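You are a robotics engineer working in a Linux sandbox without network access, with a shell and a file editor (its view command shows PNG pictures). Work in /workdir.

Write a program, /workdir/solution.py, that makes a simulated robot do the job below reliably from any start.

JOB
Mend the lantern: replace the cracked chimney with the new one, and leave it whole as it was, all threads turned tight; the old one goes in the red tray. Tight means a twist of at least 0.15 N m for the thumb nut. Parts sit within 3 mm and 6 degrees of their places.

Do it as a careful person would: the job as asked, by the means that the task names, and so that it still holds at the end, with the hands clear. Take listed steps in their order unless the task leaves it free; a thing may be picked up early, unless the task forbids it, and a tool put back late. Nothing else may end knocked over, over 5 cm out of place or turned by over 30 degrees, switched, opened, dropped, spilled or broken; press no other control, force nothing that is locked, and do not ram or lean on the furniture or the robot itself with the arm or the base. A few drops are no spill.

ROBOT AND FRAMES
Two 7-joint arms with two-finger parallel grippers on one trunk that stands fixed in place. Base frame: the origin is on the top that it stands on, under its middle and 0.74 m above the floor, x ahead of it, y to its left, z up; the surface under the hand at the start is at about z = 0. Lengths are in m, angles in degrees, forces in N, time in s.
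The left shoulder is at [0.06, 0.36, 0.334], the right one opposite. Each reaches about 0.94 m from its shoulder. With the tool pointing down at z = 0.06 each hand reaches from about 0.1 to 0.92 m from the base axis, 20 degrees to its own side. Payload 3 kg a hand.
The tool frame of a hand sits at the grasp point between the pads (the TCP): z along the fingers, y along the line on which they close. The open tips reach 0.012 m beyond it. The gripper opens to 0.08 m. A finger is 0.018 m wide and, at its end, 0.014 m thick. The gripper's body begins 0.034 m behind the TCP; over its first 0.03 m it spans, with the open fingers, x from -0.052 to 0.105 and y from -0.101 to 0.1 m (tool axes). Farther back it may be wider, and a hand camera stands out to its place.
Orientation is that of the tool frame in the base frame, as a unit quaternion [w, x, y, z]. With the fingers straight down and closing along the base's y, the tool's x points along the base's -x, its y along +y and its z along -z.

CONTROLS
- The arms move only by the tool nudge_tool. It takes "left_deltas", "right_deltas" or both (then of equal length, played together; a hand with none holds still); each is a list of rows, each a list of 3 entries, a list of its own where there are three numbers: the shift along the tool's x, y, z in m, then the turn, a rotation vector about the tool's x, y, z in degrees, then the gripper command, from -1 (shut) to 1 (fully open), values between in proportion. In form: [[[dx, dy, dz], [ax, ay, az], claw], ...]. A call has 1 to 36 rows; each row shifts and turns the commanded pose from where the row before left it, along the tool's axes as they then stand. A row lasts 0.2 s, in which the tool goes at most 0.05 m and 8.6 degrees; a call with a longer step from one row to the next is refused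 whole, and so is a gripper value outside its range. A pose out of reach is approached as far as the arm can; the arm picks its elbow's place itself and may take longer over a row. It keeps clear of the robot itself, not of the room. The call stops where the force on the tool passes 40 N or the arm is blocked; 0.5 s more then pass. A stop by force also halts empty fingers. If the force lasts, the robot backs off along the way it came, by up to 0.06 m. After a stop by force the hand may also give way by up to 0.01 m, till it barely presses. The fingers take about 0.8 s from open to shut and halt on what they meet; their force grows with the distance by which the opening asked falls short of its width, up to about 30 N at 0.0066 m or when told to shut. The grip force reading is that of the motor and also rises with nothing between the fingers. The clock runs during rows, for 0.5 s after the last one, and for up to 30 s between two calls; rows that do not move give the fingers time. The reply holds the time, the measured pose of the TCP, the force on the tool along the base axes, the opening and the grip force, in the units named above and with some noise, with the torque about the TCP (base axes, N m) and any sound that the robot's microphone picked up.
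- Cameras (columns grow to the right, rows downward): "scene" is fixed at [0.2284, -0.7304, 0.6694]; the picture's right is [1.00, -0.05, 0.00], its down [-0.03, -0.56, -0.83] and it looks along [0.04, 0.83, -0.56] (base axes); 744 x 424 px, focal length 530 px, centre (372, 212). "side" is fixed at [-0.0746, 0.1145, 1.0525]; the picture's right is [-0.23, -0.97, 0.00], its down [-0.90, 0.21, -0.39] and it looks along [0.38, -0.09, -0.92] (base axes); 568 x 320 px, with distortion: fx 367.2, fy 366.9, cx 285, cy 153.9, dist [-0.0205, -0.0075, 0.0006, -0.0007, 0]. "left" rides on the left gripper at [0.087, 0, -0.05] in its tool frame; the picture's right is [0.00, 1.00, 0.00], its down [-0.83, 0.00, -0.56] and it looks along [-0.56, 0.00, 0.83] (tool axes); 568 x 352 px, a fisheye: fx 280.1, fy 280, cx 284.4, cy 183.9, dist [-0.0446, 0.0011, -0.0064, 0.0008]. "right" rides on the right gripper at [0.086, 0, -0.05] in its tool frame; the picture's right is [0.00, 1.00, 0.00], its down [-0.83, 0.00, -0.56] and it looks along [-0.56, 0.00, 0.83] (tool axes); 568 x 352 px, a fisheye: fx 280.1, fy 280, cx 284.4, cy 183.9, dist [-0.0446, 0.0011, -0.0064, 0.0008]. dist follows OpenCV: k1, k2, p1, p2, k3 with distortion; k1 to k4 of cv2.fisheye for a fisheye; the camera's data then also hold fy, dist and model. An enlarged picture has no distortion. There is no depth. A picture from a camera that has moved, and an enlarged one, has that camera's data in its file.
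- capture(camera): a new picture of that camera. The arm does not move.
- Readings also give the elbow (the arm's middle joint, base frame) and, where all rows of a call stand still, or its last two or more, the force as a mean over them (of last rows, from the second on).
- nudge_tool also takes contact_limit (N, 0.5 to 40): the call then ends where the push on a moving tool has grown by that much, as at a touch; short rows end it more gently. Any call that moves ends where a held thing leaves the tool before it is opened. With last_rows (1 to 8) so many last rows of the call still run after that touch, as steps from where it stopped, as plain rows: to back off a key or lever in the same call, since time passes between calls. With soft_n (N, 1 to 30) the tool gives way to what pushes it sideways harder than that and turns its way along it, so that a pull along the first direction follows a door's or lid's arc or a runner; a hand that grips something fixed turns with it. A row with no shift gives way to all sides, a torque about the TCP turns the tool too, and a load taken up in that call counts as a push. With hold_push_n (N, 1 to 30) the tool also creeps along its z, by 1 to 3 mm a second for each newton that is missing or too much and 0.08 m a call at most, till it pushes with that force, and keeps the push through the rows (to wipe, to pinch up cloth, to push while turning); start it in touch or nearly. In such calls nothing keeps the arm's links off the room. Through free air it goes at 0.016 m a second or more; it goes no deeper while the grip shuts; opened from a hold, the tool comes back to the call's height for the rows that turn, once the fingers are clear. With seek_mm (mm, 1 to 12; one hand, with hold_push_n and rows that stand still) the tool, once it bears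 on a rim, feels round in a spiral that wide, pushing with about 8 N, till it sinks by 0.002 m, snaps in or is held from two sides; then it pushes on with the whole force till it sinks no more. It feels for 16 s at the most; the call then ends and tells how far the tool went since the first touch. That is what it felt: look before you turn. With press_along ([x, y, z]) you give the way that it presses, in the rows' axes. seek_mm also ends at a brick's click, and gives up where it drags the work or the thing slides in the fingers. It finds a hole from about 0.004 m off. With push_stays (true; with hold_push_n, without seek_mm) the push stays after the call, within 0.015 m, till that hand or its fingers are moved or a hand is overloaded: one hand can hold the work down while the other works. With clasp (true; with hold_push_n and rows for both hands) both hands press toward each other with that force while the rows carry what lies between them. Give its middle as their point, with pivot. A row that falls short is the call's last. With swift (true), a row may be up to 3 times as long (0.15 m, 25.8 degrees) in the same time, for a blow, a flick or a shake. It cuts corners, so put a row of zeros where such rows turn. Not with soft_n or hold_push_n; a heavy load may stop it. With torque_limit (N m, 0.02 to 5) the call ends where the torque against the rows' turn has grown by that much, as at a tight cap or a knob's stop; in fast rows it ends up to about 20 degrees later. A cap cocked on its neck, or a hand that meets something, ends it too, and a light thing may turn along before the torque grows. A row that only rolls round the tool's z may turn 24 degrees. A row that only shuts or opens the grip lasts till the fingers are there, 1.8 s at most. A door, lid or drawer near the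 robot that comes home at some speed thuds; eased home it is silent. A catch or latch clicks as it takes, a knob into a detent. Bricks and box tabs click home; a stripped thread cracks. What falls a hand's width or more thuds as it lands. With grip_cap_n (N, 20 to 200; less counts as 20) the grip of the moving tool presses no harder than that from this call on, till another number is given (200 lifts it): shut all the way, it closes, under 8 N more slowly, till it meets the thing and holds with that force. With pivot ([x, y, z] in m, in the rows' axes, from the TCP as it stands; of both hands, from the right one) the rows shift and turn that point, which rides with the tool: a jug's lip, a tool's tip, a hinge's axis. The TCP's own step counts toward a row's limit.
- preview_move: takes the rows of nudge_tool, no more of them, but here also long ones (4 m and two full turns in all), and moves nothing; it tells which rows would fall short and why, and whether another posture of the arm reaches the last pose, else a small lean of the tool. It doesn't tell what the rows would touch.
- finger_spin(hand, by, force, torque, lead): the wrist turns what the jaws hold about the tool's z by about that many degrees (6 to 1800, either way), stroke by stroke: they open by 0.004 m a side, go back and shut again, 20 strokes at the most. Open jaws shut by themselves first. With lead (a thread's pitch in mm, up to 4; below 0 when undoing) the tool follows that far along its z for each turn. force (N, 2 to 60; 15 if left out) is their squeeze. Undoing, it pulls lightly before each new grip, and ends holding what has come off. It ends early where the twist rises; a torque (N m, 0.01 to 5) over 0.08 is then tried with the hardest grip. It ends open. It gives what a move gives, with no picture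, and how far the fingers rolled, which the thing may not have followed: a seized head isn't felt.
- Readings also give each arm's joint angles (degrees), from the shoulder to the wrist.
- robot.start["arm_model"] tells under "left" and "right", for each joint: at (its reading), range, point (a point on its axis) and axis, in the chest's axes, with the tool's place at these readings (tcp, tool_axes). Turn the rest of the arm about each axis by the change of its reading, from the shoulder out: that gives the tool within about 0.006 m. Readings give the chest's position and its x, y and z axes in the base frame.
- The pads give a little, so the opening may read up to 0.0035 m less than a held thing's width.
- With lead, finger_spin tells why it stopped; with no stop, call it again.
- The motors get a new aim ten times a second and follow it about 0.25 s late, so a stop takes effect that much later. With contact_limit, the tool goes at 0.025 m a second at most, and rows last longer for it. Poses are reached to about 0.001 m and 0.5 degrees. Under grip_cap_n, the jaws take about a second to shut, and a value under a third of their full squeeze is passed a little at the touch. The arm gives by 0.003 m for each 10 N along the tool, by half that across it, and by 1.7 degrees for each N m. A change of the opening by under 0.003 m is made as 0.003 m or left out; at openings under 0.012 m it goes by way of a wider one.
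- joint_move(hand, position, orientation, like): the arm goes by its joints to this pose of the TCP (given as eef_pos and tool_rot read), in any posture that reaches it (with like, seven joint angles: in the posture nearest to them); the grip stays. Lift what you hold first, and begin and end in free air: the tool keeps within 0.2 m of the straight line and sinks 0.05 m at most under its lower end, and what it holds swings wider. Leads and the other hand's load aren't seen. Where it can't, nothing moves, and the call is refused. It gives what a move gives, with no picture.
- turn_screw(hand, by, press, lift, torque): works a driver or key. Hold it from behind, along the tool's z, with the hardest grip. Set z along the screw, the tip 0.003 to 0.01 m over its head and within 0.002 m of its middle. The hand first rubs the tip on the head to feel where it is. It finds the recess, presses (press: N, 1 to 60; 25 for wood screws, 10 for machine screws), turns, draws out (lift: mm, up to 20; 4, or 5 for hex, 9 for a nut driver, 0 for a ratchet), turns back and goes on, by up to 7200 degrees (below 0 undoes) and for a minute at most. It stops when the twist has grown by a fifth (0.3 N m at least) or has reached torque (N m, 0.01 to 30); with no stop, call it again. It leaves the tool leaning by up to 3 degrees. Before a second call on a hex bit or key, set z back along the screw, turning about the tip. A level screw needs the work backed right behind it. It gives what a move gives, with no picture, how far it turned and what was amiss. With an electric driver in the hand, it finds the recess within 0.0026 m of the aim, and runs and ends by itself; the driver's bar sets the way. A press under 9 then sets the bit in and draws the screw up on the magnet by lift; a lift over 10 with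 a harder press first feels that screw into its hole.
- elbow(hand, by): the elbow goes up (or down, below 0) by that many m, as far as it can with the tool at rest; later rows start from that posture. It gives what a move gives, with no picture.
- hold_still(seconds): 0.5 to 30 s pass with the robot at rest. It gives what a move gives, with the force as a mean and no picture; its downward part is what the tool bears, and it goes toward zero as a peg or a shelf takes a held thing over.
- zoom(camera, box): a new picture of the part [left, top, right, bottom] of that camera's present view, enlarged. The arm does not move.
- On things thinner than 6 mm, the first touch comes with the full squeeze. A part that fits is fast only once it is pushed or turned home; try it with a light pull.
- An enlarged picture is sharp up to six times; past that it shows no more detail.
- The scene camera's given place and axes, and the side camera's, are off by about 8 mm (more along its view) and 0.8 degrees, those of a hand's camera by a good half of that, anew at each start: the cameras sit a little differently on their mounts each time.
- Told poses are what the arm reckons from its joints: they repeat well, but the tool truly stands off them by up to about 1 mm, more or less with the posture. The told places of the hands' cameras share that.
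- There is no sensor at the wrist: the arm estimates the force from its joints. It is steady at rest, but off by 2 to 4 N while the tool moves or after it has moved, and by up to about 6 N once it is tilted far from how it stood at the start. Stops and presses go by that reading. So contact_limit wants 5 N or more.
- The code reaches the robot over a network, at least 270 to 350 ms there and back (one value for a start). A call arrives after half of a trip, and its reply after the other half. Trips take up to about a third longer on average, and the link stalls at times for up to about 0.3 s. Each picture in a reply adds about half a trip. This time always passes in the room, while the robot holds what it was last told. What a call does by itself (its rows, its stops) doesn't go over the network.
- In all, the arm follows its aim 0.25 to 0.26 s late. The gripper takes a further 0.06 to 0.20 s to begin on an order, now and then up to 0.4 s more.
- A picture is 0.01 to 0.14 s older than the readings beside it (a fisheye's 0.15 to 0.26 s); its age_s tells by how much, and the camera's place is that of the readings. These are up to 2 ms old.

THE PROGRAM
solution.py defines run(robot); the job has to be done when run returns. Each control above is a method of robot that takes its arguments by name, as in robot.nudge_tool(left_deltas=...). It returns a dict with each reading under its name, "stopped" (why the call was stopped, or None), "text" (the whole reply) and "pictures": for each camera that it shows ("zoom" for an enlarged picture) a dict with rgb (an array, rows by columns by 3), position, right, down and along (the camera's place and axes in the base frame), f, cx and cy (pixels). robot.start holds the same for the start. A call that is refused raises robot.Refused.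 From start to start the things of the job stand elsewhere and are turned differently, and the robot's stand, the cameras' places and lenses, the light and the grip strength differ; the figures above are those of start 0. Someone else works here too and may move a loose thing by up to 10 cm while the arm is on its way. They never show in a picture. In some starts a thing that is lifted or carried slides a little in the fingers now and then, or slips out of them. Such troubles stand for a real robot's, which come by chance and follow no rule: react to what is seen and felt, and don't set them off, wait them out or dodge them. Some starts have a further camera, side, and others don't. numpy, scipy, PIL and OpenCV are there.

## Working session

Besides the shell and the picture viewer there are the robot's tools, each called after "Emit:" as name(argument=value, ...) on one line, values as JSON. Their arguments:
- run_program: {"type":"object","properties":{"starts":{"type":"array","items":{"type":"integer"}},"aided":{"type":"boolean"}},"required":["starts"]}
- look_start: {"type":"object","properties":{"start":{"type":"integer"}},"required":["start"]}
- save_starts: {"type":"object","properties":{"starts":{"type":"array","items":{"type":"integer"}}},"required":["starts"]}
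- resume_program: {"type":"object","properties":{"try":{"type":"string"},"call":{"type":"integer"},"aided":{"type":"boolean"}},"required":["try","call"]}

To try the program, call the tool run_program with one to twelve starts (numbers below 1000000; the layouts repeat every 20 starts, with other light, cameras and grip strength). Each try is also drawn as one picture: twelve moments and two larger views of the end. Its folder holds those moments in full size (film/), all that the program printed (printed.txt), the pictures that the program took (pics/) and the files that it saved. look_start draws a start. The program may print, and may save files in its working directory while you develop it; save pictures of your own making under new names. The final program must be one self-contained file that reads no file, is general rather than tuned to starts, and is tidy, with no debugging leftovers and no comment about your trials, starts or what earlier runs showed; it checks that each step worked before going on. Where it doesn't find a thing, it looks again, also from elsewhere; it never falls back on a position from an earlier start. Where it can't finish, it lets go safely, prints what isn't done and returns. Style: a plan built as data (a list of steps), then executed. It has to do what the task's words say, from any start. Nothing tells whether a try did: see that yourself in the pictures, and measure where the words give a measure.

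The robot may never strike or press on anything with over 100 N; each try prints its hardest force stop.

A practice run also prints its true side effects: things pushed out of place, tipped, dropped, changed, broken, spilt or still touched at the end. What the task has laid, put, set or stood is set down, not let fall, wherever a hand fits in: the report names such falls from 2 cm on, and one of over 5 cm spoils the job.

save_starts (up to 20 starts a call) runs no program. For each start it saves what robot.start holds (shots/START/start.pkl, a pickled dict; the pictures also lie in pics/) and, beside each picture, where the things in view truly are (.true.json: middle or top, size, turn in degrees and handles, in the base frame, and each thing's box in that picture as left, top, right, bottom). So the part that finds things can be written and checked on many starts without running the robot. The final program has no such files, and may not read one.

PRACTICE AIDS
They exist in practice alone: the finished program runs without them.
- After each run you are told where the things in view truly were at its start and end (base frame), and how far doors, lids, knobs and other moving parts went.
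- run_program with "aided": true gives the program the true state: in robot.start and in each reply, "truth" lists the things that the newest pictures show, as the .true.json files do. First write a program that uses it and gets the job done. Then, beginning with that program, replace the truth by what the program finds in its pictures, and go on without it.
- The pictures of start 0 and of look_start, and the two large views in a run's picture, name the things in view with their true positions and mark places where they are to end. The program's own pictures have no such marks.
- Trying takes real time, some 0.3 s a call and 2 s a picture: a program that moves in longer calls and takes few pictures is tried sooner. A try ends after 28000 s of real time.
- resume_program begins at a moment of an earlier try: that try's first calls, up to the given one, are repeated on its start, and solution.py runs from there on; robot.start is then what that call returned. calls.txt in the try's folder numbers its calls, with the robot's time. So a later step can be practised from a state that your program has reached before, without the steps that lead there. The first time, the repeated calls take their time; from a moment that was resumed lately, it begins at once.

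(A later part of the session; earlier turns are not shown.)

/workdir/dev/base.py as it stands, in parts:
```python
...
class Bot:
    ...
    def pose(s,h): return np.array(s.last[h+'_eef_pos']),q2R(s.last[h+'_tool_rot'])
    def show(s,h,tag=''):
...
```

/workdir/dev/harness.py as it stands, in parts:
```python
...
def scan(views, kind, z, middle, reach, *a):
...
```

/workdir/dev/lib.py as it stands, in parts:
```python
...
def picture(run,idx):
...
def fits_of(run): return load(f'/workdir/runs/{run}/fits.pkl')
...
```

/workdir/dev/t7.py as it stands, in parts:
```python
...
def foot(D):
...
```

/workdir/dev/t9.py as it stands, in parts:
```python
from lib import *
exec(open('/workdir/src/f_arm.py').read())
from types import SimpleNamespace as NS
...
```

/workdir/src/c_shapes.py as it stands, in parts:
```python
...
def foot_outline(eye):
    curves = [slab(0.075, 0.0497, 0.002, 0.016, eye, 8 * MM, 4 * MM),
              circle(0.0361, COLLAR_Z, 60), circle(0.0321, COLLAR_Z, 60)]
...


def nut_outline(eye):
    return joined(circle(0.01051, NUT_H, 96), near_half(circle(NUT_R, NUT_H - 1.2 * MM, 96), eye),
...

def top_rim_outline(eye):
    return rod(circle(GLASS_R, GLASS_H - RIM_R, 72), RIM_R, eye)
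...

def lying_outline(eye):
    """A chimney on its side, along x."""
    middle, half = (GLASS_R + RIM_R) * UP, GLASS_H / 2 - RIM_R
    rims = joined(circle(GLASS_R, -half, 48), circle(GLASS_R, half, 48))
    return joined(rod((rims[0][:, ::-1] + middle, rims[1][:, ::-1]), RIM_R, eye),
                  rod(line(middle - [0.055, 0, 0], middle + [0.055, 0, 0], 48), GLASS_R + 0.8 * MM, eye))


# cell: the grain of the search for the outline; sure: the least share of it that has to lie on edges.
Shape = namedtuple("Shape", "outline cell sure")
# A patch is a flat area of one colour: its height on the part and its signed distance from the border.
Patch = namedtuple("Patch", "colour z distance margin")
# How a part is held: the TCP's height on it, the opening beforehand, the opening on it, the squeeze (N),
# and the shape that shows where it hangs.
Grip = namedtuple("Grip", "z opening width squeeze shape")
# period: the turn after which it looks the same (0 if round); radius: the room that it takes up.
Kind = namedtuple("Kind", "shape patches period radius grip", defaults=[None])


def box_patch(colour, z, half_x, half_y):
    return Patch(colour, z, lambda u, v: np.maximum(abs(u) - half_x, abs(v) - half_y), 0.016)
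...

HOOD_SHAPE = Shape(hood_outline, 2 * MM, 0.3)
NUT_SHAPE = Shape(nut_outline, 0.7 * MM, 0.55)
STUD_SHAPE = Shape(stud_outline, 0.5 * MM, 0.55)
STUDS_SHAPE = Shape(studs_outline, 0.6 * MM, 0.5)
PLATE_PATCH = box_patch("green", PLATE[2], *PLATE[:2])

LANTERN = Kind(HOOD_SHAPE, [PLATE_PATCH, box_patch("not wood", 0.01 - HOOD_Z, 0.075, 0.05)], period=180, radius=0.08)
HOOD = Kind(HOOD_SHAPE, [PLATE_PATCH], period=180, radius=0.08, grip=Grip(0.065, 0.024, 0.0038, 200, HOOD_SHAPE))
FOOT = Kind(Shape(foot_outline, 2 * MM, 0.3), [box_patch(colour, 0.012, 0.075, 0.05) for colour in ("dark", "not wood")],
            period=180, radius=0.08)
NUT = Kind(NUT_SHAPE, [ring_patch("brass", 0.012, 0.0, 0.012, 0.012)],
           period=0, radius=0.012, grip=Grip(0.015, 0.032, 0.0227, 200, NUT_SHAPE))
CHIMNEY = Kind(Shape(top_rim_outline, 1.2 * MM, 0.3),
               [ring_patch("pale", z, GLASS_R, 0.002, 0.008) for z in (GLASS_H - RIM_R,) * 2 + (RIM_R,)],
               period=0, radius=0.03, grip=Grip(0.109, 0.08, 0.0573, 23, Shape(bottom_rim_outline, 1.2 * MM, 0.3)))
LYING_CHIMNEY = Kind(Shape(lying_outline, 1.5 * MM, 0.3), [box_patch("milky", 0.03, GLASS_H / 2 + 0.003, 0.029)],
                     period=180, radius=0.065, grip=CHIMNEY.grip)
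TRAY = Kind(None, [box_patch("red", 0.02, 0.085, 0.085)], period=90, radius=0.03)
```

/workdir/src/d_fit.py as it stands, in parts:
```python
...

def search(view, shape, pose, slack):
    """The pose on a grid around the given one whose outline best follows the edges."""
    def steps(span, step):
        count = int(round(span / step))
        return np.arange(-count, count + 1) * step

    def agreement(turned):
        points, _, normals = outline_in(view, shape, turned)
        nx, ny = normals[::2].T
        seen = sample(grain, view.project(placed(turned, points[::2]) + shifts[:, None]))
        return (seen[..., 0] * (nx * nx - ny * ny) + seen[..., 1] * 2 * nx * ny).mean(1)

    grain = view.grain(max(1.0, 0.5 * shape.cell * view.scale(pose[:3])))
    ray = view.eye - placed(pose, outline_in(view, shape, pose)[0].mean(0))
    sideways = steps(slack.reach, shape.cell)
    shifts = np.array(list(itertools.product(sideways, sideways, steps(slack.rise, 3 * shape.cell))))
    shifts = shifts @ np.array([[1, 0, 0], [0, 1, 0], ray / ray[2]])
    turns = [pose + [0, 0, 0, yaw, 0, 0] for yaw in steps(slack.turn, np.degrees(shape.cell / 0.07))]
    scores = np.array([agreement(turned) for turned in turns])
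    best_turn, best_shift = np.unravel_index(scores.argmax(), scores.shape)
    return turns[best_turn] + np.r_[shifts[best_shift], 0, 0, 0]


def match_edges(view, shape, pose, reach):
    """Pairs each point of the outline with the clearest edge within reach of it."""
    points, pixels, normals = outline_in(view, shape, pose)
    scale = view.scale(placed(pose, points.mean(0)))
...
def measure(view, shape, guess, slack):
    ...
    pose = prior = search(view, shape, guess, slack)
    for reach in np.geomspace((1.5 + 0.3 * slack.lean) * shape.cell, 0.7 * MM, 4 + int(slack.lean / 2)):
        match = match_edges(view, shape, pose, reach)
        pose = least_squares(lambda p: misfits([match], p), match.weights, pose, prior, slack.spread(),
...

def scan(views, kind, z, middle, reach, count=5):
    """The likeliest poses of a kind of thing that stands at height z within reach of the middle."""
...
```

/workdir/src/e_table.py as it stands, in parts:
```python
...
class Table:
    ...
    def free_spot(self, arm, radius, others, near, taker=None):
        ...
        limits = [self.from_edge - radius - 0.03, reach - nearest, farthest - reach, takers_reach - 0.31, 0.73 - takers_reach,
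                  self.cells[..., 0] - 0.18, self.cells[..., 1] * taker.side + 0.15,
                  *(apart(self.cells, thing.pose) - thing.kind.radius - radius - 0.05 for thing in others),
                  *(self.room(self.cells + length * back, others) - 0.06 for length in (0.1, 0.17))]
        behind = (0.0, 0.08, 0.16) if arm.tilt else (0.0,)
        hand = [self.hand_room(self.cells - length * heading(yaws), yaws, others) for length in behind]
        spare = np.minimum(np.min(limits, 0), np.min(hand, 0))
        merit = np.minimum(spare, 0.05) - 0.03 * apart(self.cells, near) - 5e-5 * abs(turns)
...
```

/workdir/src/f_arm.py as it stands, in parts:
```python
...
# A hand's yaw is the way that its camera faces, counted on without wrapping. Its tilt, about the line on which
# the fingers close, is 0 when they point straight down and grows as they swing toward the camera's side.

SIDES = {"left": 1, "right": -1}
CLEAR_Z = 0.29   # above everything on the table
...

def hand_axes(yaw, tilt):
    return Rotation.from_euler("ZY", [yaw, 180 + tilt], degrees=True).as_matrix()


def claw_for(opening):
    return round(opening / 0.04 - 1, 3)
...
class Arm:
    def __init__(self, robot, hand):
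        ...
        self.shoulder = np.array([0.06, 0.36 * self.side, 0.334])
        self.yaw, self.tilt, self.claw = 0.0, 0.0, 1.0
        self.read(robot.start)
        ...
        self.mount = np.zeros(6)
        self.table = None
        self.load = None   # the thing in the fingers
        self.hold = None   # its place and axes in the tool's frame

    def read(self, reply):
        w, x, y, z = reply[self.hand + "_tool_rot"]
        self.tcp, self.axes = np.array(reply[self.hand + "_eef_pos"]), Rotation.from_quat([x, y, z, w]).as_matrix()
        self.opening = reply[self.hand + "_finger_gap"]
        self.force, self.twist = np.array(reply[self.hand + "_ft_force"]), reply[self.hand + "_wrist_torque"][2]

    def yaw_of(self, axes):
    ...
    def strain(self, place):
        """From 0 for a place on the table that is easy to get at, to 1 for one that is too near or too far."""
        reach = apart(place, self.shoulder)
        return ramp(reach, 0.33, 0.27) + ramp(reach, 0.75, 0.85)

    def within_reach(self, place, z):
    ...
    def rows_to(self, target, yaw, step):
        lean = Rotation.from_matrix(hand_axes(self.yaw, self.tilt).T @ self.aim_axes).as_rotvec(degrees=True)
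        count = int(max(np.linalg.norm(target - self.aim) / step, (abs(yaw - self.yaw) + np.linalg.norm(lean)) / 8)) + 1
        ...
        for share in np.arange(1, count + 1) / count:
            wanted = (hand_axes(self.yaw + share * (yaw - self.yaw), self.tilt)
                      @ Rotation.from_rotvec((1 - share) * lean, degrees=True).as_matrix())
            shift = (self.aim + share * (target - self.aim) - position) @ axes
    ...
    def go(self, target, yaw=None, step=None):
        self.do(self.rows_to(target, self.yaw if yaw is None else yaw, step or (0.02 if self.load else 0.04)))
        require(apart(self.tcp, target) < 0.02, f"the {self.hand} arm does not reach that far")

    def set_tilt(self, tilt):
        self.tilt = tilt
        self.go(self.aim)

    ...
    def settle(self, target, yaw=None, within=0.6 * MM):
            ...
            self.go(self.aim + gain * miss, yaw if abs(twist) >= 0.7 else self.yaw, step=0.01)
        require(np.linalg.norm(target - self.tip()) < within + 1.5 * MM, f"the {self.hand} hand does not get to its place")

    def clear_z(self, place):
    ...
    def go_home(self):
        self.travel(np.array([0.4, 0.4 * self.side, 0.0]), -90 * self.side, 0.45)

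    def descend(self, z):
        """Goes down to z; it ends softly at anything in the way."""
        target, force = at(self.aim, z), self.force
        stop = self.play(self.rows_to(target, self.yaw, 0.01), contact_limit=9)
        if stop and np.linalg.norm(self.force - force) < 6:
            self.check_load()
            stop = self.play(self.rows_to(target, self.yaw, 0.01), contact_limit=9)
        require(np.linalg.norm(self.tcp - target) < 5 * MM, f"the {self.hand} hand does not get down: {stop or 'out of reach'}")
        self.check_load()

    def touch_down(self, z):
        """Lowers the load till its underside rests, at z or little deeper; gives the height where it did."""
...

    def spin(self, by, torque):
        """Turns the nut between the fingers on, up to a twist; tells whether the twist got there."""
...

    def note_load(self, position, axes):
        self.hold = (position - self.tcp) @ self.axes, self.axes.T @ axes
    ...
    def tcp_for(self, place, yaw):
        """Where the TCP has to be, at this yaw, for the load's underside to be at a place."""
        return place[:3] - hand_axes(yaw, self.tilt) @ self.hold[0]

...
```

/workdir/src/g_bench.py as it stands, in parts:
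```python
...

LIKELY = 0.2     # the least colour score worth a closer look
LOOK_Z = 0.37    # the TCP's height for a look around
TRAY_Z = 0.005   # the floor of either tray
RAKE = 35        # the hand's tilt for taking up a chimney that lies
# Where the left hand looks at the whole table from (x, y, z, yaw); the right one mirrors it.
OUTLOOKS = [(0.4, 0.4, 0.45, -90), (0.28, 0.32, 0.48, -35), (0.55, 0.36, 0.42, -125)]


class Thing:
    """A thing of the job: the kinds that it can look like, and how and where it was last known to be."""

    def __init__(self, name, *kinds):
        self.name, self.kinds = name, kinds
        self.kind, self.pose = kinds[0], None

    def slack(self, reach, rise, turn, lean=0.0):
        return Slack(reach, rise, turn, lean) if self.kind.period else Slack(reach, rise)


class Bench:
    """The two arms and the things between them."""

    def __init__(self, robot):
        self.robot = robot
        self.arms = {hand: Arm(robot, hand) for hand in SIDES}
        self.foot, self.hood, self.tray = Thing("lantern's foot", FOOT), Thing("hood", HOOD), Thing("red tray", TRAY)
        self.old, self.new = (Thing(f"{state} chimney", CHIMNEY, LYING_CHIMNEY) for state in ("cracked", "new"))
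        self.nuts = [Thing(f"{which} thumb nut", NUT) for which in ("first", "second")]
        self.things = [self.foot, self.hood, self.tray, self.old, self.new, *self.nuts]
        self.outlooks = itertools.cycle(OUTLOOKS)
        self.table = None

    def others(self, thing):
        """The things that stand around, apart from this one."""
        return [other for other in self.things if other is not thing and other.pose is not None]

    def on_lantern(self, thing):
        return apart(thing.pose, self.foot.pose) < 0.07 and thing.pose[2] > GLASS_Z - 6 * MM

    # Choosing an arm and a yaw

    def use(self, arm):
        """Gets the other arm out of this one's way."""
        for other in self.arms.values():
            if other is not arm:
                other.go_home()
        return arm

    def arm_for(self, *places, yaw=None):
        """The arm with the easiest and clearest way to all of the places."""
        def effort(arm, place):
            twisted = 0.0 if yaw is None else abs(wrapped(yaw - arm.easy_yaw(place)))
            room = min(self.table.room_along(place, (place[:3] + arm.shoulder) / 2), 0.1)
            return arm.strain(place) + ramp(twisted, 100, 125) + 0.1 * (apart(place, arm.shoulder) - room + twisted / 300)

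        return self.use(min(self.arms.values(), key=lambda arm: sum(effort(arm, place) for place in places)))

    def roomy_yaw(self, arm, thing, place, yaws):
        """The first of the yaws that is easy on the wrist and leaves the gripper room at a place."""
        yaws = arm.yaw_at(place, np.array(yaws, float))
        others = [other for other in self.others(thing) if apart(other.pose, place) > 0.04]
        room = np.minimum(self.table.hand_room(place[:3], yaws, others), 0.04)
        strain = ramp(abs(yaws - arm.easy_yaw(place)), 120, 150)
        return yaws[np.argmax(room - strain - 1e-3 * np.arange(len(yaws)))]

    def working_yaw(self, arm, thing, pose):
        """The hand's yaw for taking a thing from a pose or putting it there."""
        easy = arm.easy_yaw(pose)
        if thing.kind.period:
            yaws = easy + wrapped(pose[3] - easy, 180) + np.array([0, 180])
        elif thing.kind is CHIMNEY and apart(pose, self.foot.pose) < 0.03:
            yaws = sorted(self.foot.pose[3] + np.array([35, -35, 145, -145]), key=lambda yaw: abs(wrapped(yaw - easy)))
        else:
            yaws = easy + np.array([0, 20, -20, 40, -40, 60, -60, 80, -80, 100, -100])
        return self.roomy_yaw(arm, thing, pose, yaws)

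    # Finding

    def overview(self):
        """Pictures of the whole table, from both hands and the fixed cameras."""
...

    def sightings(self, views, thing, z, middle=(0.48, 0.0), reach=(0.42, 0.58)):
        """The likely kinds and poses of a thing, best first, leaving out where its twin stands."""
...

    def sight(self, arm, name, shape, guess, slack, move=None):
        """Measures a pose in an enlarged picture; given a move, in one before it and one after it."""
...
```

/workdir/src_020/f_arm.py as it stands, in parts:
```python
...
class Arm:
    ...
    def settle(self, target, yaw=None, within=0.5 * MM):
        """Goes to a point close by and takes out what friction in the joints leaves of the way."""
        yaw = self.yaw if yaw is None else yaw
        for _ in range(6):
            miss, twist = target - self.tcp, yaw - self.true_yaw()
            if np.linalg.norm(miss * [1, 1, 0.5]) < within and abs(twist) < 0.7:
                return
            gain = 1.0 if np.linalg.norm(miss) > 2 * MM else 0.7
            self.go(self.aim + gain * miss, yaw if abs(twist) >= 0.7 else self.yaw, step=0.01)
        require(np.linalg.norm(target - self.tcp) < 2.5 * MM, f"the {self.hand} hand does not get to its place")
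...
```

```bash
cd /workdir && cp -r src src_022 && python3 - <<'EOF'
def edit(path, *pairs):
    s=open(path).read()
    for a,b in pairs:
        assert s.count(a)==1,(path,a,s.count(a))
        s=s.replace(a,b)
    open(path,'w').write(s)
def between(path,start,end,new):
    s=open(path).read(); i=s.index(start); j=s.index(end,i) if end else len(s)
    open(path,'w').write(s[:i]+new+s[j:])

# ---- shapes
edit('src/c_shapes.py',
 ("slab(0.075, 0.0497, 0.002, 0.016, eye","slab(0.0745, 0.0495, 0.0025, 0.0145, eye"),
)
between('src/c_shapes.py','def nut_outline(eye):','def top_rim_outline','''def nut_outline(eye, face=0.01051):
    rim = circle(NUT_R, NUT_H - 1.2 * MM, 96)
    if eye[2] < 1.3 * np.hypot(eye[0], eye[1]):
        sides = rod(line(3 * MM * UP, 12 * MM * UP, 12), NUT_R + 0.15 * MM, eye)
        return joined(circle(face, NUT_H, 96), near_half(rim, eye), sides)
    rim, base = (circle(NUT_R - 0.3 * MM, z, 96) for z in (NUT_H - 1.2 * MM, 0.5 * MM))
    return joined(circle(face, NUT_H, 96), near_half(rim, -eye), near_half(base, eye))


def upturned_outline(eye):
    """A nut with its hole upward."""
    return joined(nut_outline(eye, face=0.011), circle(0.0032, NUT_H, 96))


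def on_side(curve, height):
    """A curve around z, laid over so that it goes around a line along x at that height."""
    return curve[0][:, ::-1] + height * UP, curve[1][:, ::-1]


def on_edge_outline(eye):
    """A nut that stands like a wheel, with its axis along x."""
    middle, half = NUT_R * UP, NUT_H / 2
    rims = [on_side(circle(NUT_R - 0.5 * MM, x, 96), NUT_R) for x in (-half, half)]
    shown = [kept(rim, ((rim[0] - middle) * (eye - rim[0]))[:, 1:].sum(1) > 0) for rim in rims]
    return joined(*(rim if side * eye[0] > half else part for side, rim, part in zip((-1, 1), rims, shown)),
                  rod(line(middle - [5 * MM, 0, 0], middle + [5 * MM, 0, 0], 16), NUT_R, eye))


''')
between('src/c_shapes.py','def lying_outline(eye):','def box_patch','''def lying_outline(eye):
    """A chimney on its side, along x."""
    middle, half = (GLASS_R + RIM_R) * UP, GLASS_H / 2 - RIM_R
    rims = on_side(joined(circle(GLASS_R, -half, 48), circle(GLASS_R, half, 48)), middle[2])
    return joined(rod(rims, RIM_R, eye), rod(line(middle - [0.055, 0, 0], middle + [0.055, 0, 0], 48), GLASS_R + 0.8 * MM, eye))


# cell: the grain of the search for the outline; sure: the least share of it that has to lie on edges.
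Shape = namedtuple("Shape", "outline cell sure")
# A patch is a flat area of one colour: its height on the part and its signed distance from the border.
Patch = namedtuple("Patch", "colour z distance margin")
# How a part is held: the TCP's height on it, the opening beforehand, the opening on it, the squeeze (N),
# and the shape that shows where it hangs.
Grip = namedtuple("Grip", "z opening width squeeze shape")
# A kind of thing in one posture. period: the turn after which it looks the same (0 if round); radius: the room
# that it takes up; turn and lean: how far these may be from what its patches show.
Kind = namedtuple("Kind", "shape patches period radius grip turn lean", defaults=[None, 0, 0])


''')
between('src/c_shapes.py','HOOD_SHAPE = ',None,'''HOOD_SHAPE = Shape(hood_outline, 2 * MM, 0.3)
NUT_SHAPE = Shape(nut_outline, 0.7 * MM, 0.55)
STUD_SHAPE = Shape(stud_outline, 0.5 * MM, 0.55)
STUDS_SHAPE = Shape(studs_outline, 0.6 * MM, 0.5)
PLATE_PATCH = box_patch("green", PLATE[2], *PLATE[:2])

LANTERN = Kind(HOOD_SHAPE, [PLATE_PATCH, box_patch("not wood", 0.01 - HOOD_Z, 0.075, 0.05)], period=180, radius=0.08)
HOOD = Kind(HOOD_SHAPE, [PLATE_PATCH], period=180, radius=0.08, grip=Grip(0.065, 0.024, 0.0038, 200, HOOD_SHAPE), turn=8, lean=6)
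FOOT = Kind(Shape(foot_outline, 2 * MM, 0.25), [box_patch(colour, 0.012, 0.075, 0.05) for colour in ("dark", "not wood")],
            period=180, radius=0.08, turn=8)
NUT = Kind(NUT_SHAPE, [ring_patch("brass", 0.012, 0.0, 0.012, 0.012)],
           period=0, radius=0.012, grip=Grip(0.015, 0.032, 0.0227, 200, NUT_SHAPE))
LEANING_NUT = NUT._replace(shape=Shape(nut_outline, 1.2 * MM, 0.5), lean=24)
UPTURNED_NUT = NUT._replace(shape=Shape(upturned_outline, 0.7 * MM, 0.5))
NUT_ON_EDGE = NUT._replace(shape=Shape(on_edge_outline, 1.2 * MM, 0.5), period=180, turn=90)
CHIMNEY = Kind(Shape(top_rim_outline, 1.2 * MM, 0.3),
               [ring_patch("pale", z, GLASS_R, 0.002, 0.008) for z in (GLASS_H - RIM_R,) * 2 + (RIM_R,)],
               period=0, radius=0.03, grip=Grip(0.109, 0.08, 0.0573, 23, Shape(bottom_rim_outline, 1.2 * MM, 0.3)))
LYING_CHIMNEY = Kind(Shape(lying_outline, 1.5 * MM, 0.3), [box_patch("milky", 0.03, GLASS_H / 2 + 0.003, 0.029)],
                     period=180, radius=0.065, grip=CHIMNEY.grip, turn=8, lean=12)
TRAY = Kind(None, [box_patch("red", 0.02, 0.085, 0.085)], period=90, radius=0.03)
''')

# ---- fit
between('src/d_fit.py','def search(','def match_edges','''def search(view, shape, pose, slack):
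    """The pose on a grid around the given one whose outline best follows the edges."""
    def steps(span, step):
        count = int(span / step + 0.4)
        return np.arange(-count, count + 1) * step

    def agreement(turned):
        points, _, normals = outline_in(view, shape, turned)
        nx, ny = normals[::2].T
        seen = sample(grain, view.project(placed(turned, points[::2]) + shifts[:, None]))
        return (seen[..., 0] * (nx * nx - ny * ny) + seen[..., 1] * 2 * nx * ny).mean(1)

    grain = view.grain(max(1.0, 0.5 * shape.cell * view.scale(pose[:3])))
    outline = outline_in(view, shape, pose)[0]
    ray = view.eye - placed(pose, outline.mean(0))
    sideways, leans = steps(slack.reach, shape.cell), steps(slack.lean, 12)
    shifts = np.array(list(itertools.product(sideways, sideways, steps(slack.rise, 3 * shape.cell))))
    shifts = shifts @ np.array([[1, 0, 0], [0, 1, 0], ray / ray[2]])
    yaws = steps(slack.turn, np.degrees(shape.cell / np.abs(outline[:, :2]).max()))
    turns = [pose + [0, 0, 0, *angles] for angles in itertools.product(yaws, leans, leans)]
    scores = np.array([agreement(turned) for turned in turns])
    best_turn, best_shift = np.unravel_index(scores.argmax(), scores.shape)
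    return turns[best_turn] + np.r_[shifts[best_shift], 0, 0, 0]


''')
edit('src/d_fit.py',
 ("""    for reach in np.geomspace((1.5 + 0.3 * slack.lean) * shape.cell, 0.7 * MM, 4 + int(slack.lean / 2)):
""","""    lean = min(slack.lean, 6)
    for reach in np.geomspace((1.5 + 0.3 * lean) * shape.cell, 0.7 * MM, 4 + int(lean / 2)):
"""),
 ("reach, count=5):","reach, count=4):"))
EOF
cd dev; cat > t20.py <<'EOF'
from lib import *
from multiprocessing import Pool
J=[];H=[]
for d in sorted(glob.glob('/workdir/runs/022*')):
    run=os.path.basename(d); F=fits_of(run)
    J+=[(run,f) for f in F if f['shape']=='nut' and f['truth'] is not None and ('look_closely' in f['by'] or 'release' in f['by'])]
    H+=[(run,f) for f in F if f['shape']=='hood' and f['truth'] is not None and 'look_closely' in f['by'] and f['guess'][2]>0.1][::2]
K=(NUT,LEANING_NUT,UPTURNED_NUT,NUT_ON_EDGE)
def one(j):
    run,f=j; v=views_of(run,f)[-1]; out=[]
    for k in K:
        t=time.time(); g=measure(v,k.shape,f['guess'],Slack(0.012,0.01,k.turn,k.lean)); out.append([g.quality,apart(g.pose,f['truth'])*1000,(g.pose[2]-f['truth'][2])*1000,tilt_of(g.pose),time.time()-t])
    return ('up' if f['truth'][4]<5 else 'down' if f['truth'][4]>170 else 'lean') if apart(f['guess'],f['truth'])<0.014 else 'false',out
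def hood(j):
    run,f=j; v=views_of(run,f)[-1]; out=[]
    for lean in (0,6):
        g=measure(v,HOOD_SHAPE,f['guess'],Slack(0.012,0.01,8,lean)); out.append([g.quality,apart(g.pose,f['truth'])*1000,(g.pose[2]-f['truth'][2])*1000,tilt_of(g.pose)])
    return out
with Pool(2) as p: R=p.map(one,J); A=np.array(p.map(hood,H))
for i in (0,1): print('hood',i,'q',np.percentile(A[:,i,0],[0,10,50]).round(2),'exy',np.percentile(A[:,i,1],[50,80,100]).round(1),'ez',np.percentile(A[:,i,2],[0,10,50,90,100]).round(1),'tilt',np.percentile(A[:,i,3],[50,90,100]).round(1))
for k in sorted(set(r[0] for r in R)):
    A=np.array([r[1] for r in R if r[0]==k]); print(k,len(A))
    for i,n in enumerate(('nut','lean','upt','edge')):
        print('   ',n,'q',np.percentile(A[:,i,0],[0,10,50,90,100]).round(2),'t',A[:,i,4].mean().round(1),*(('exy',np.percentile(A[:,i,1],[50,100]).round(1),'ez',np.percentile(A[:,i,2],[0,50,100]).round(1),'tilt',np.percentile(A[:,i,3],[50,90,100]).round(1),'over nut',np.percentile(A[:,i,0]-A[:,0,0],[0,50,100]).round(2)) if k!='false' else ()))
EOF
time OMP_NUM_THREADS=1 python3 t20.py
```

```text
hood 0 q [0.5  0.64 0.77] exy [ 0.9  2.4 11. ] ez [-7.4 -0.7  0.1  1.9 16.2] tilt [0. 0. 0.]
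hood 1 q [0.55 0.66 0.79] exy [ 0.9  2.4 11. ] ez [-7.3 -0.6  0.1  2.  16.2] tilt [0.2 0.5 0.7]
down 14
    nut q [0.64 0.69 0.72 0.76 0.82] t 0.1 exy [0.6 0.9] ez [5.7 6.6 7.2] tilt [0. 0. 0.] over nut [0. 0. 0.]
    lean q [0.23 0.78 0.83 0.88 0.89] t 0.3 exy [0.4 5.2] ez [-1.5  7.2  8. ] tilt [ 2.5  2.6 17.1] over nut [-0.5   0.12  0.2 ]
    upt q [0.81 0.83 0.85 0.88 0.89] t 0.1 exy [2.1 2.5] ez [-3.8 -3.  -2.1] tilt [0. 0. 0.] over nut [0.07 0.13 0.23]
    edge q [0.11 0.19 0.24 0.28 0.29] t 0.3 exy [5.8 9.7] ez [-22.1 -17.5  13.5] tilt [0. 0. 0.] over nut [-0.71 -0.48 -0.38]
false 54
    nut q [0.   0.01 0.17 0.23 0.27] t 0.1
    lean q [0.   0.02 0.18 0.28 0.39] t 0.3
    upt q [0.   0.01 0.12 0.17 0.22] t 0.1
    edge q [0.   0.01 0.11 0.21 0.33] t 0.3
up 66
    nut q [0.83 0.84 0.87 0.96 0.99] t 0.1 exy [1.3 3.3] ez [-2.9 -1.7  0.2] tilt [0. 0. 0.] over nut [0. 0. 0.]
    lean q [0.5  0.56 0.74 0.9  0.99] t 0.3 exy [2.1 7.9] ez [-10.3  11.3  15.6] tilt [ 8.3 10.1 18.2] over nut [-0.35 -0.16  0.  ]
    upt q [0.31 0.33 0.37 0.41 0.45] t 0.1 exy [1.4 5.5] ez [-17.2  -0.1   6. ] tilt [0. 0. 0.] over nut [-0.64 -0.52 -0.42]
    edge q [0.22 0.27 0.31 0.35 0.39] t 0.3 exy [4.2 7.6] ez [-20.8 -11.5  16.9] tilt [0. 0. 0.] over nut [-0.7  -0.58 -0.48]
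real	0m58.255s
user	1m48.205s
sys	0m5.698s
```

```bash
cd /workdir && cat > dev/ed.py <<'EOF'
def edit(path, *pairs):
    s=open(path).read()
    for a,b in pairs:
        assert s.count(a)==1,(path,a,s.count(a))
        s=s.replace(a,b)
    open(path,'w').write(s)
def between(path,start,end,new):
    s=open(path).read(); assert s.count(start)==1,(path,start,s.count(start)); i=s.index(start); j=s.index(end,i) if end else len(s)
    open(path,'w').write(s[:i]+new+s[j:])
EOF
python3 - <<'EOF'
import sys; sys.path.insert(0,'dev')
from ed import *
edit('src/c_shapes.py',("Shape(nut_outline, 1.2 * MM, 0.5), lean=24","Shape(nut_outline, 1.2 * MM, 0.65), lean=24"),("face=0.011)","face=0.0109)"))

edit('src/e_table.py',
 ("""        behind = (0.0, 0.08, 0.16) if arm.tilt else (0.0,)
        hand = [self.hand_room(self.cells - length * heading(yaws), yaws, others) for length in behind]
""","""        leaning = np.array([0.0, 0.1, 0.2]) * np.sin(np.radians(arm.tilt))
        hand = [self.hand_room(self.cells + out * heading(yaws), yaws, others) for out in set(leaning)]
"""),
 ("self.cells[..., 1] * taker.side + 0.15,","*(self.cells[..., 1] * each.side + 0.22 for each in (arm, taker)),"),
)

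edit('src/f_arm.py',
 ("""# the fingers close, is 0 when they point straight down and grows as they swing toward the camera's side.
""","""# the fingers close, is 0 when they point straight down and grows as they swing toward the camera's side.
# Its bank is a further turn about the fingers.
"""),
 ("""def hand_axes(yaw, tilt):
    return Rotation.from_euler("ZY", [yaw, 180 + tilt], degrees=True).as_matrix()


""",""),
 ("self.yaw, self.tilt, self.claw = 0.0, 0.0, 1.0","self.yaw, self.tilt, self.bank, self.claw = 0.0, 0.0, 0.0, 1.0"),
 ("""        self.table = None
        self.load = None   # the thing in the fingers
        self.hold = None   # its place and axes in the tool's frame
""","""        self.table = None
        self.misses = []   # the places and yaws that the hand did not get to
        self.load = None   # the thing in the fingers
        self.hold = None   # its place and axes in the tool's frame
"""),
 ("""        self.opening = reply[self.hand + "_finger_gap"]
        self.force, self.twist = np.array(reply[self.hand + "_ft_force"]), reply[self.hand + "_wrist_torque"][2]
""","""        self.opening, self.force = reply[self.hand + "_finger_gap"], np.array(reply[self.hand + "_ft_force"])

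    def axes_at(self, yaw):
        return Rotation.from_euler("ZYZ", [yaw, 180 + self.tilt, self.bank], degrees=True).as_matrix()
"""),
 ('''        """From 0 for a place on the table that is easy to get at, to 1 for one that is too near or too far."""
        reach = apart(place, self.shoulder)
        return ramp(reach, 0.33, 0.27) + ramp(reach, 0.75, 0.85)
''','''        """0 for a place on the table that is easy to get at, 1 or more for one that the hand will hardly reach."""
        reach, across = apart(place, self.shoulder), -place[1] * self.side
        return ramp(reach, 0.33, 0.27) + ramp(reach, 0.75, 0.85) + ramp(across, 0.15, 0.35) + 0.4 * len(self.missed(place))

    def missed(self, place):
        """The yaws at which the hand has failed to get to a place."""
        return [yaw for miss, yaw in self.misses if apart(miss, place) < 0.04]

    def require_at(self, target, yaw, within, why):
        if np.linalg.norm(self.tcp - target) > within:
            self.misses.append((target, yaw))
            raise Trouble(f"the {self.hand} hand does not get to its place: {why}")
'''),
 ("hand_axes(self.yaw, self.tilt).T @ self.aim_axes","self.axes_at(self.yaw).T @ self.aim_axes"),
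 ("""            wanted = (hand_axes(self.yaw + share * (yaw - self.yaw), self.tilt)
""","""            wanted = (self.axes_at(self.yaw + share * (yaw - self.yaw))
"""),
 ("""        self.do(self.rows_to(target, self.yaw if yaw is None else yaw, step or (0.02 if self.load else 0.04)))
        require(apart(self.tcp, target) < 0.02, f"the {self.hand} arm does not reach that far")

    def set_tilt(self, tilt):
        self.tilt = tilt
""","""        yaw = self.yaw if yaw is None else yaw
        self.do(self.rows_to(target, yaw, step or (0.02 if self.load else 0.04)))
        self.require_at(target, yaw, 0.04, "out of reach")

    def set_tilt(self, tilt, bank=0.0):
        self.tilt, self.bank = tilt, bank
"""),
 ("""        require(np.linalg.norm(target - self.tip()) < within + 1.5 * MM, f"the {self.hand} hand does not get to its place")
""","""        self.require_at(target + self.tcp - self.tip(), yaw, within + 1.5 * MM, "it does not settle")
"""),
 ("self.travel(np.array([0.4, 0.4 * self.side, 0.0]), -90 * self.side, 0.45)","self.travel(np.array([0.36, 0.5 * self.side, 0.0]), -70 * self.side, 0.45)"),
 ('''    def descend(self, z):
        """Goes down to z; it ends softly at anything in the way."""
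        target, force = at(self.aim, z), self.force
''','''    def approach(self, target):
        """Goes to a point slowly, and ends softly at anything in the way."""
        force = self.force
'''),
 ("""        require(np.linalg.norm(self.tcp - target) < 5 * MM, f"the {self.hand} hand does not get down: {stop or 'out of reach'}")
        self.check_load()
""","""        self.check_load()
        self.require_at(target, self.yaw, 5 * MM, stop or "out of reach")

    def descend(self, z):
        self.approach(at(self.aim, z))
"""),
 ("place[:3] - hand_axes(yaw, self.tilt) @ self.hold[0]","place[:3] - self.axes_at(yaw) @ self.hold[0]"),
)
between('src/f_arm.py','    def spin(','    def note_load','')

between('src/g_bench.py','LIKELY = 0.2','    def others(','''LIKELY = 0.2     # the least colour score worth a closer look
LOOK_Z = 0.37    # the TCP's height for a look around
TRAY_Z = 0.005   # the floor of either tray
TOO_HARD = 0.7   # the strain from which a place is left to the other arm
RAKE = 35        # the hand's tilt for taking up a chimney that lies
TOPPLE = 40      # the hand's tilt at which a nut falls from its edge onto a face
MEETING = np.array([0.45, 0.0, 0.45])   # where one hand passes a nut to the other
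# Where the left hand looks at the whole table from (x, y, z, yaw); the right one mirrors it.
OUTLOOKS = [(0.4, 0.4, 0.45, -90), (0.28, 0.32, 0.48, -35), (0.55, 0.36, 0.42, -125)]


class Thing:
    """A thing of the job: its height in the lantern, the postures that it can take, and how it was last seen."""

    def __init__(self, name, seat_z, *kinds):
        self.name, self.seat_z, self.kinds = name, seat_z, kinds
        self.kind, self.pose, self.lost = kinds[0], None, False

    def slack(self, reach, rise, turn, lean=0.0):
        return Slack(reach, rise, turn, lean) if self.kind.period else Slack(reach, rise)

    def upright(self):
        return self.kind is self.kinds[0] and not tilt_of(self.pose)


class Bench:
    """The two arms and the things between them."""

    def __init__(self, robot):
        self.robot = robot
        self.arms = {hand: Arm(robot, hand) for hand in SIDES}
        self.foot, self.tray = Thing("lantern's foot", 0.0, FOOT), Thing("red tray", 0.0, TRAY)
        self.hood = Thing("hood", HOOD_Z, HOOD)
        self.old, self.new = (Thing(f"{state} chimney", GLASS_Z, CHIMNEY, LYING_CHIMNEY) for state in ("cracked", "new"))
        self.nuts = [Thing(f"{which} thumb nut", NUT_Z, NUT, LEANING_NUT, UPTURNED_NUT, NUT_ON_EDGE)
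                     for which in ("first", "second")]
        self.things = [self.foot, self.hood, self.tray, self.old, self.new, *self.nuts]
        self.outlooks = itertools.cycle(OUTLOOKS)
        self.table = None

''')
between('src/g_bench.py','    # Choosing an arm and a yaw','    def overview(','''    # Choosing an arm and a yaw

    def partner(self, arm):
        return next(other for other in self.arms.values() if other is not arm)

    def use(self, arm):
        """Gets the other arm out of this one's way."""
        self.partner(arm).go_home()
        return arm

    def arm_for(self, *places, yaw=None):
        """The arm with the easiest and clearest way to all of the places."""
        def effort(arm, place):
            twisted = 0.0 if yaw is None else abs(wrapped(yaw - arm.easy_yaw(place)))
            room = min(self.table.room_along(place, (place[:3] + arm.shoulder) / 2), 0.1)
            return arm.strain(place) + ramp(twisted, 100, 125) + 0.1 * (apart(place, arm.shoulder) - room + twisted / 300)

        return self.use(min(self.arms.values(), key=lambda arm: sum(effort(arm, place) for place in places)))

    def able(self, arm, place):
        """This arm, if it has a load or gets at the place well enough; else the one that is best for it."""
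        return self.use(arm) if arm.load or arm.strain(place) < TOO_HARD else self.arm_for(place)

    def roomy_yaw(self, arm, thing, place, yaws):
        """The first of the yaws that is easy on the wrist, leaves the gripper room at a place and has not failed there."""
        yaws = arm.yaw_at(place, np.array(yaws, float))
        others = [other for other in self.others(thing) if apart(other.pose, place) > 0.04]
        room = np.minimum(self.table.hand_room(place[:3], yaws, others), 0.04)
        strain = ramp(abs(yaws - arm.easy_yaw(place)), 120, 150) + sum(0.1 * (abs(yaws - yaw) < 30) for yaw in arm.missed(place))
        return yaws[np.argmax(room - strain - 1e-3 * np.arange(len(yaws)))]

    def working_yaw(self, arm, thing, pose):
        """The hand's yaw for taking a thing from a pose or putting it there."""
        easy, fan = arm.easy_yaw(pose), np.array([0, 20, -20, 40, -40, 60, -60, 80, -80, 100, -100])
        over_foot = apart(pose, self.foot.pose) < 0.08
        if thing.kind.period:
            yaws = easy + wrapped(pose[3] - easy, 180) + np.array([0, 180])
        elif thing.kind is LEANING_NUT:
            yaws = easy + wrapped(bearing(axes_of(pose)[:, 2]) - easy, 180) + np.array([0, 180])
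        elif over_foot and thing.kind is CHIMNEY:
            yaws = sorted(self.foot.pose[3] + np.array([35, -35, 145, -145]), key=lambda yaw: abs(wrapped(yaw - easy)))
        elif over_foot and pose[2] > GLASS_H:
            yaws = bearing(pose[:3] - self.foot.pose[:3]) + fan[:5]
            return yaws[np.argmax(-ramp(abs(wrapped(yaws - easy)), 100, 150))]
        else:
            yaws = easy + fan
        return self.roomy_yaw(arm, thing, pose, yaws)

    # Finding

''')
between('src/g_bench.py','    def sightings(','    def sight(','''    def sightings(self, views, thing, middle=(0.48, 0.0), reach=(0.42, 0.58)):
        """The likely kinds and poses of a thing by its colours, on the table or on the lantern, best first."""
        kinds = {id(kind.patches): kind for kind in reversed(thing.kinds)}.values()
        found = [(score * (1.0 if self.table.room(pose[None, :3])[0] > 0 else 0.5), kind, pose)
                 for kind in kinds for z in {0.0, thing.seat_z} for pose, score in scan(views, kind, z, middle, reach)
                 if score > LIKELY and not self.is_twin(thing, pose) and (z == 0 or apart(pose, self.foot.pose) < 0.2)]
        return [(kind, pose) for _, kind, pose in sorted(found, key=lambda entry: -entry[0])]

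    def is_twin(self, thing, pose):
        return any(other.kinds[0] is thing.kinds[0] and apart(pose, other.pose) < 1.5 * other.kind.radius
                   for other in self.others(thing))

    def recognise(self, arm, thing, kind, guess):
        """The kind and pose of a thing at a guessed place, from an enlarged picture."""
        if kind.shape is None:
            return kind, guess
        view, level = arm.zoom(kind.shape, guess, 0.017), pose_at(guess, guess[2], guess[3])
        fits = [(like, measure(view, like.shape, level, Slack(0.012, 0.01, like.turn, like.lean)))
                for like in thing.kinds if like.patches is kind.patches]
        kind, (pose, quality, _) = max(fits, key=lambda entry: entry[1].quality - entry[0].shape.sure)
        require(quality > kind.shape.sure and not self.is_twin(thing, pose), f"the {thing.name} is not seen there")
        pose[2], pose[3] = max(pose[2], 0.0), thing.pose[3] + wrapped(pose[3] - thing.pose[3], 180) if not tilt_of(pose) else pose[3]
        return kind, pose

    def look_around(self, arm, thing, place, turn):
        """Gives what passes for a thing around a place, as seen from above it."""
        with suppress(Trouble):
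            arm = self.able(arm, place)
            arm.travel(place, arm.easy_yaw(place) + turn, LOOK_Z)
            for kind, pose in self.sightings([arm.look()], thing, place, 0.2)[:6]:
                with suppress(Trouble):
                    return [self.recognise(arm, thing, kind, pose)]
        return []

    def guesses(self, arm, thing):
        """Where a thing may be: where it was, then what shows around there, then all over the table."""
        kind, last = thing.kind, thing.pose
        if kind.shape and not thing.lost:
            yield kind, last
        for turn in (0, 90, -90):
            yield from self.look_around(arm, thing, last, turn)
        for _, lead in self.sightings(self.overview(), thing)[:5]:
            yield from self.look_around(arm, thing, lead, 0)

    def find(self, arm, thing):
        """Finds a thing afresh and leaves a hand high above it; this one, if it is able."""
        last = thing.kind, thing.pose
        for thing.kind, guess in self.guesses(arm, thing):
            try:
                looker = self.able(arm, guess)
                if thing.kind.shape:
                    looker.travel(guess, self.working_yaw(looker, thing, guess))
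                thing.kind, thing.pose = self.recognise(looker, thing, thing.kind, guess)
                thing.lost = False
                return thing.pose
            except Trouble:
                thing.kind, thing.pose = last
                arm.check_load()
        raise Trouble(f"the {thing.name} is not to be found")

''')
EOF
```

```text
(no output)
```

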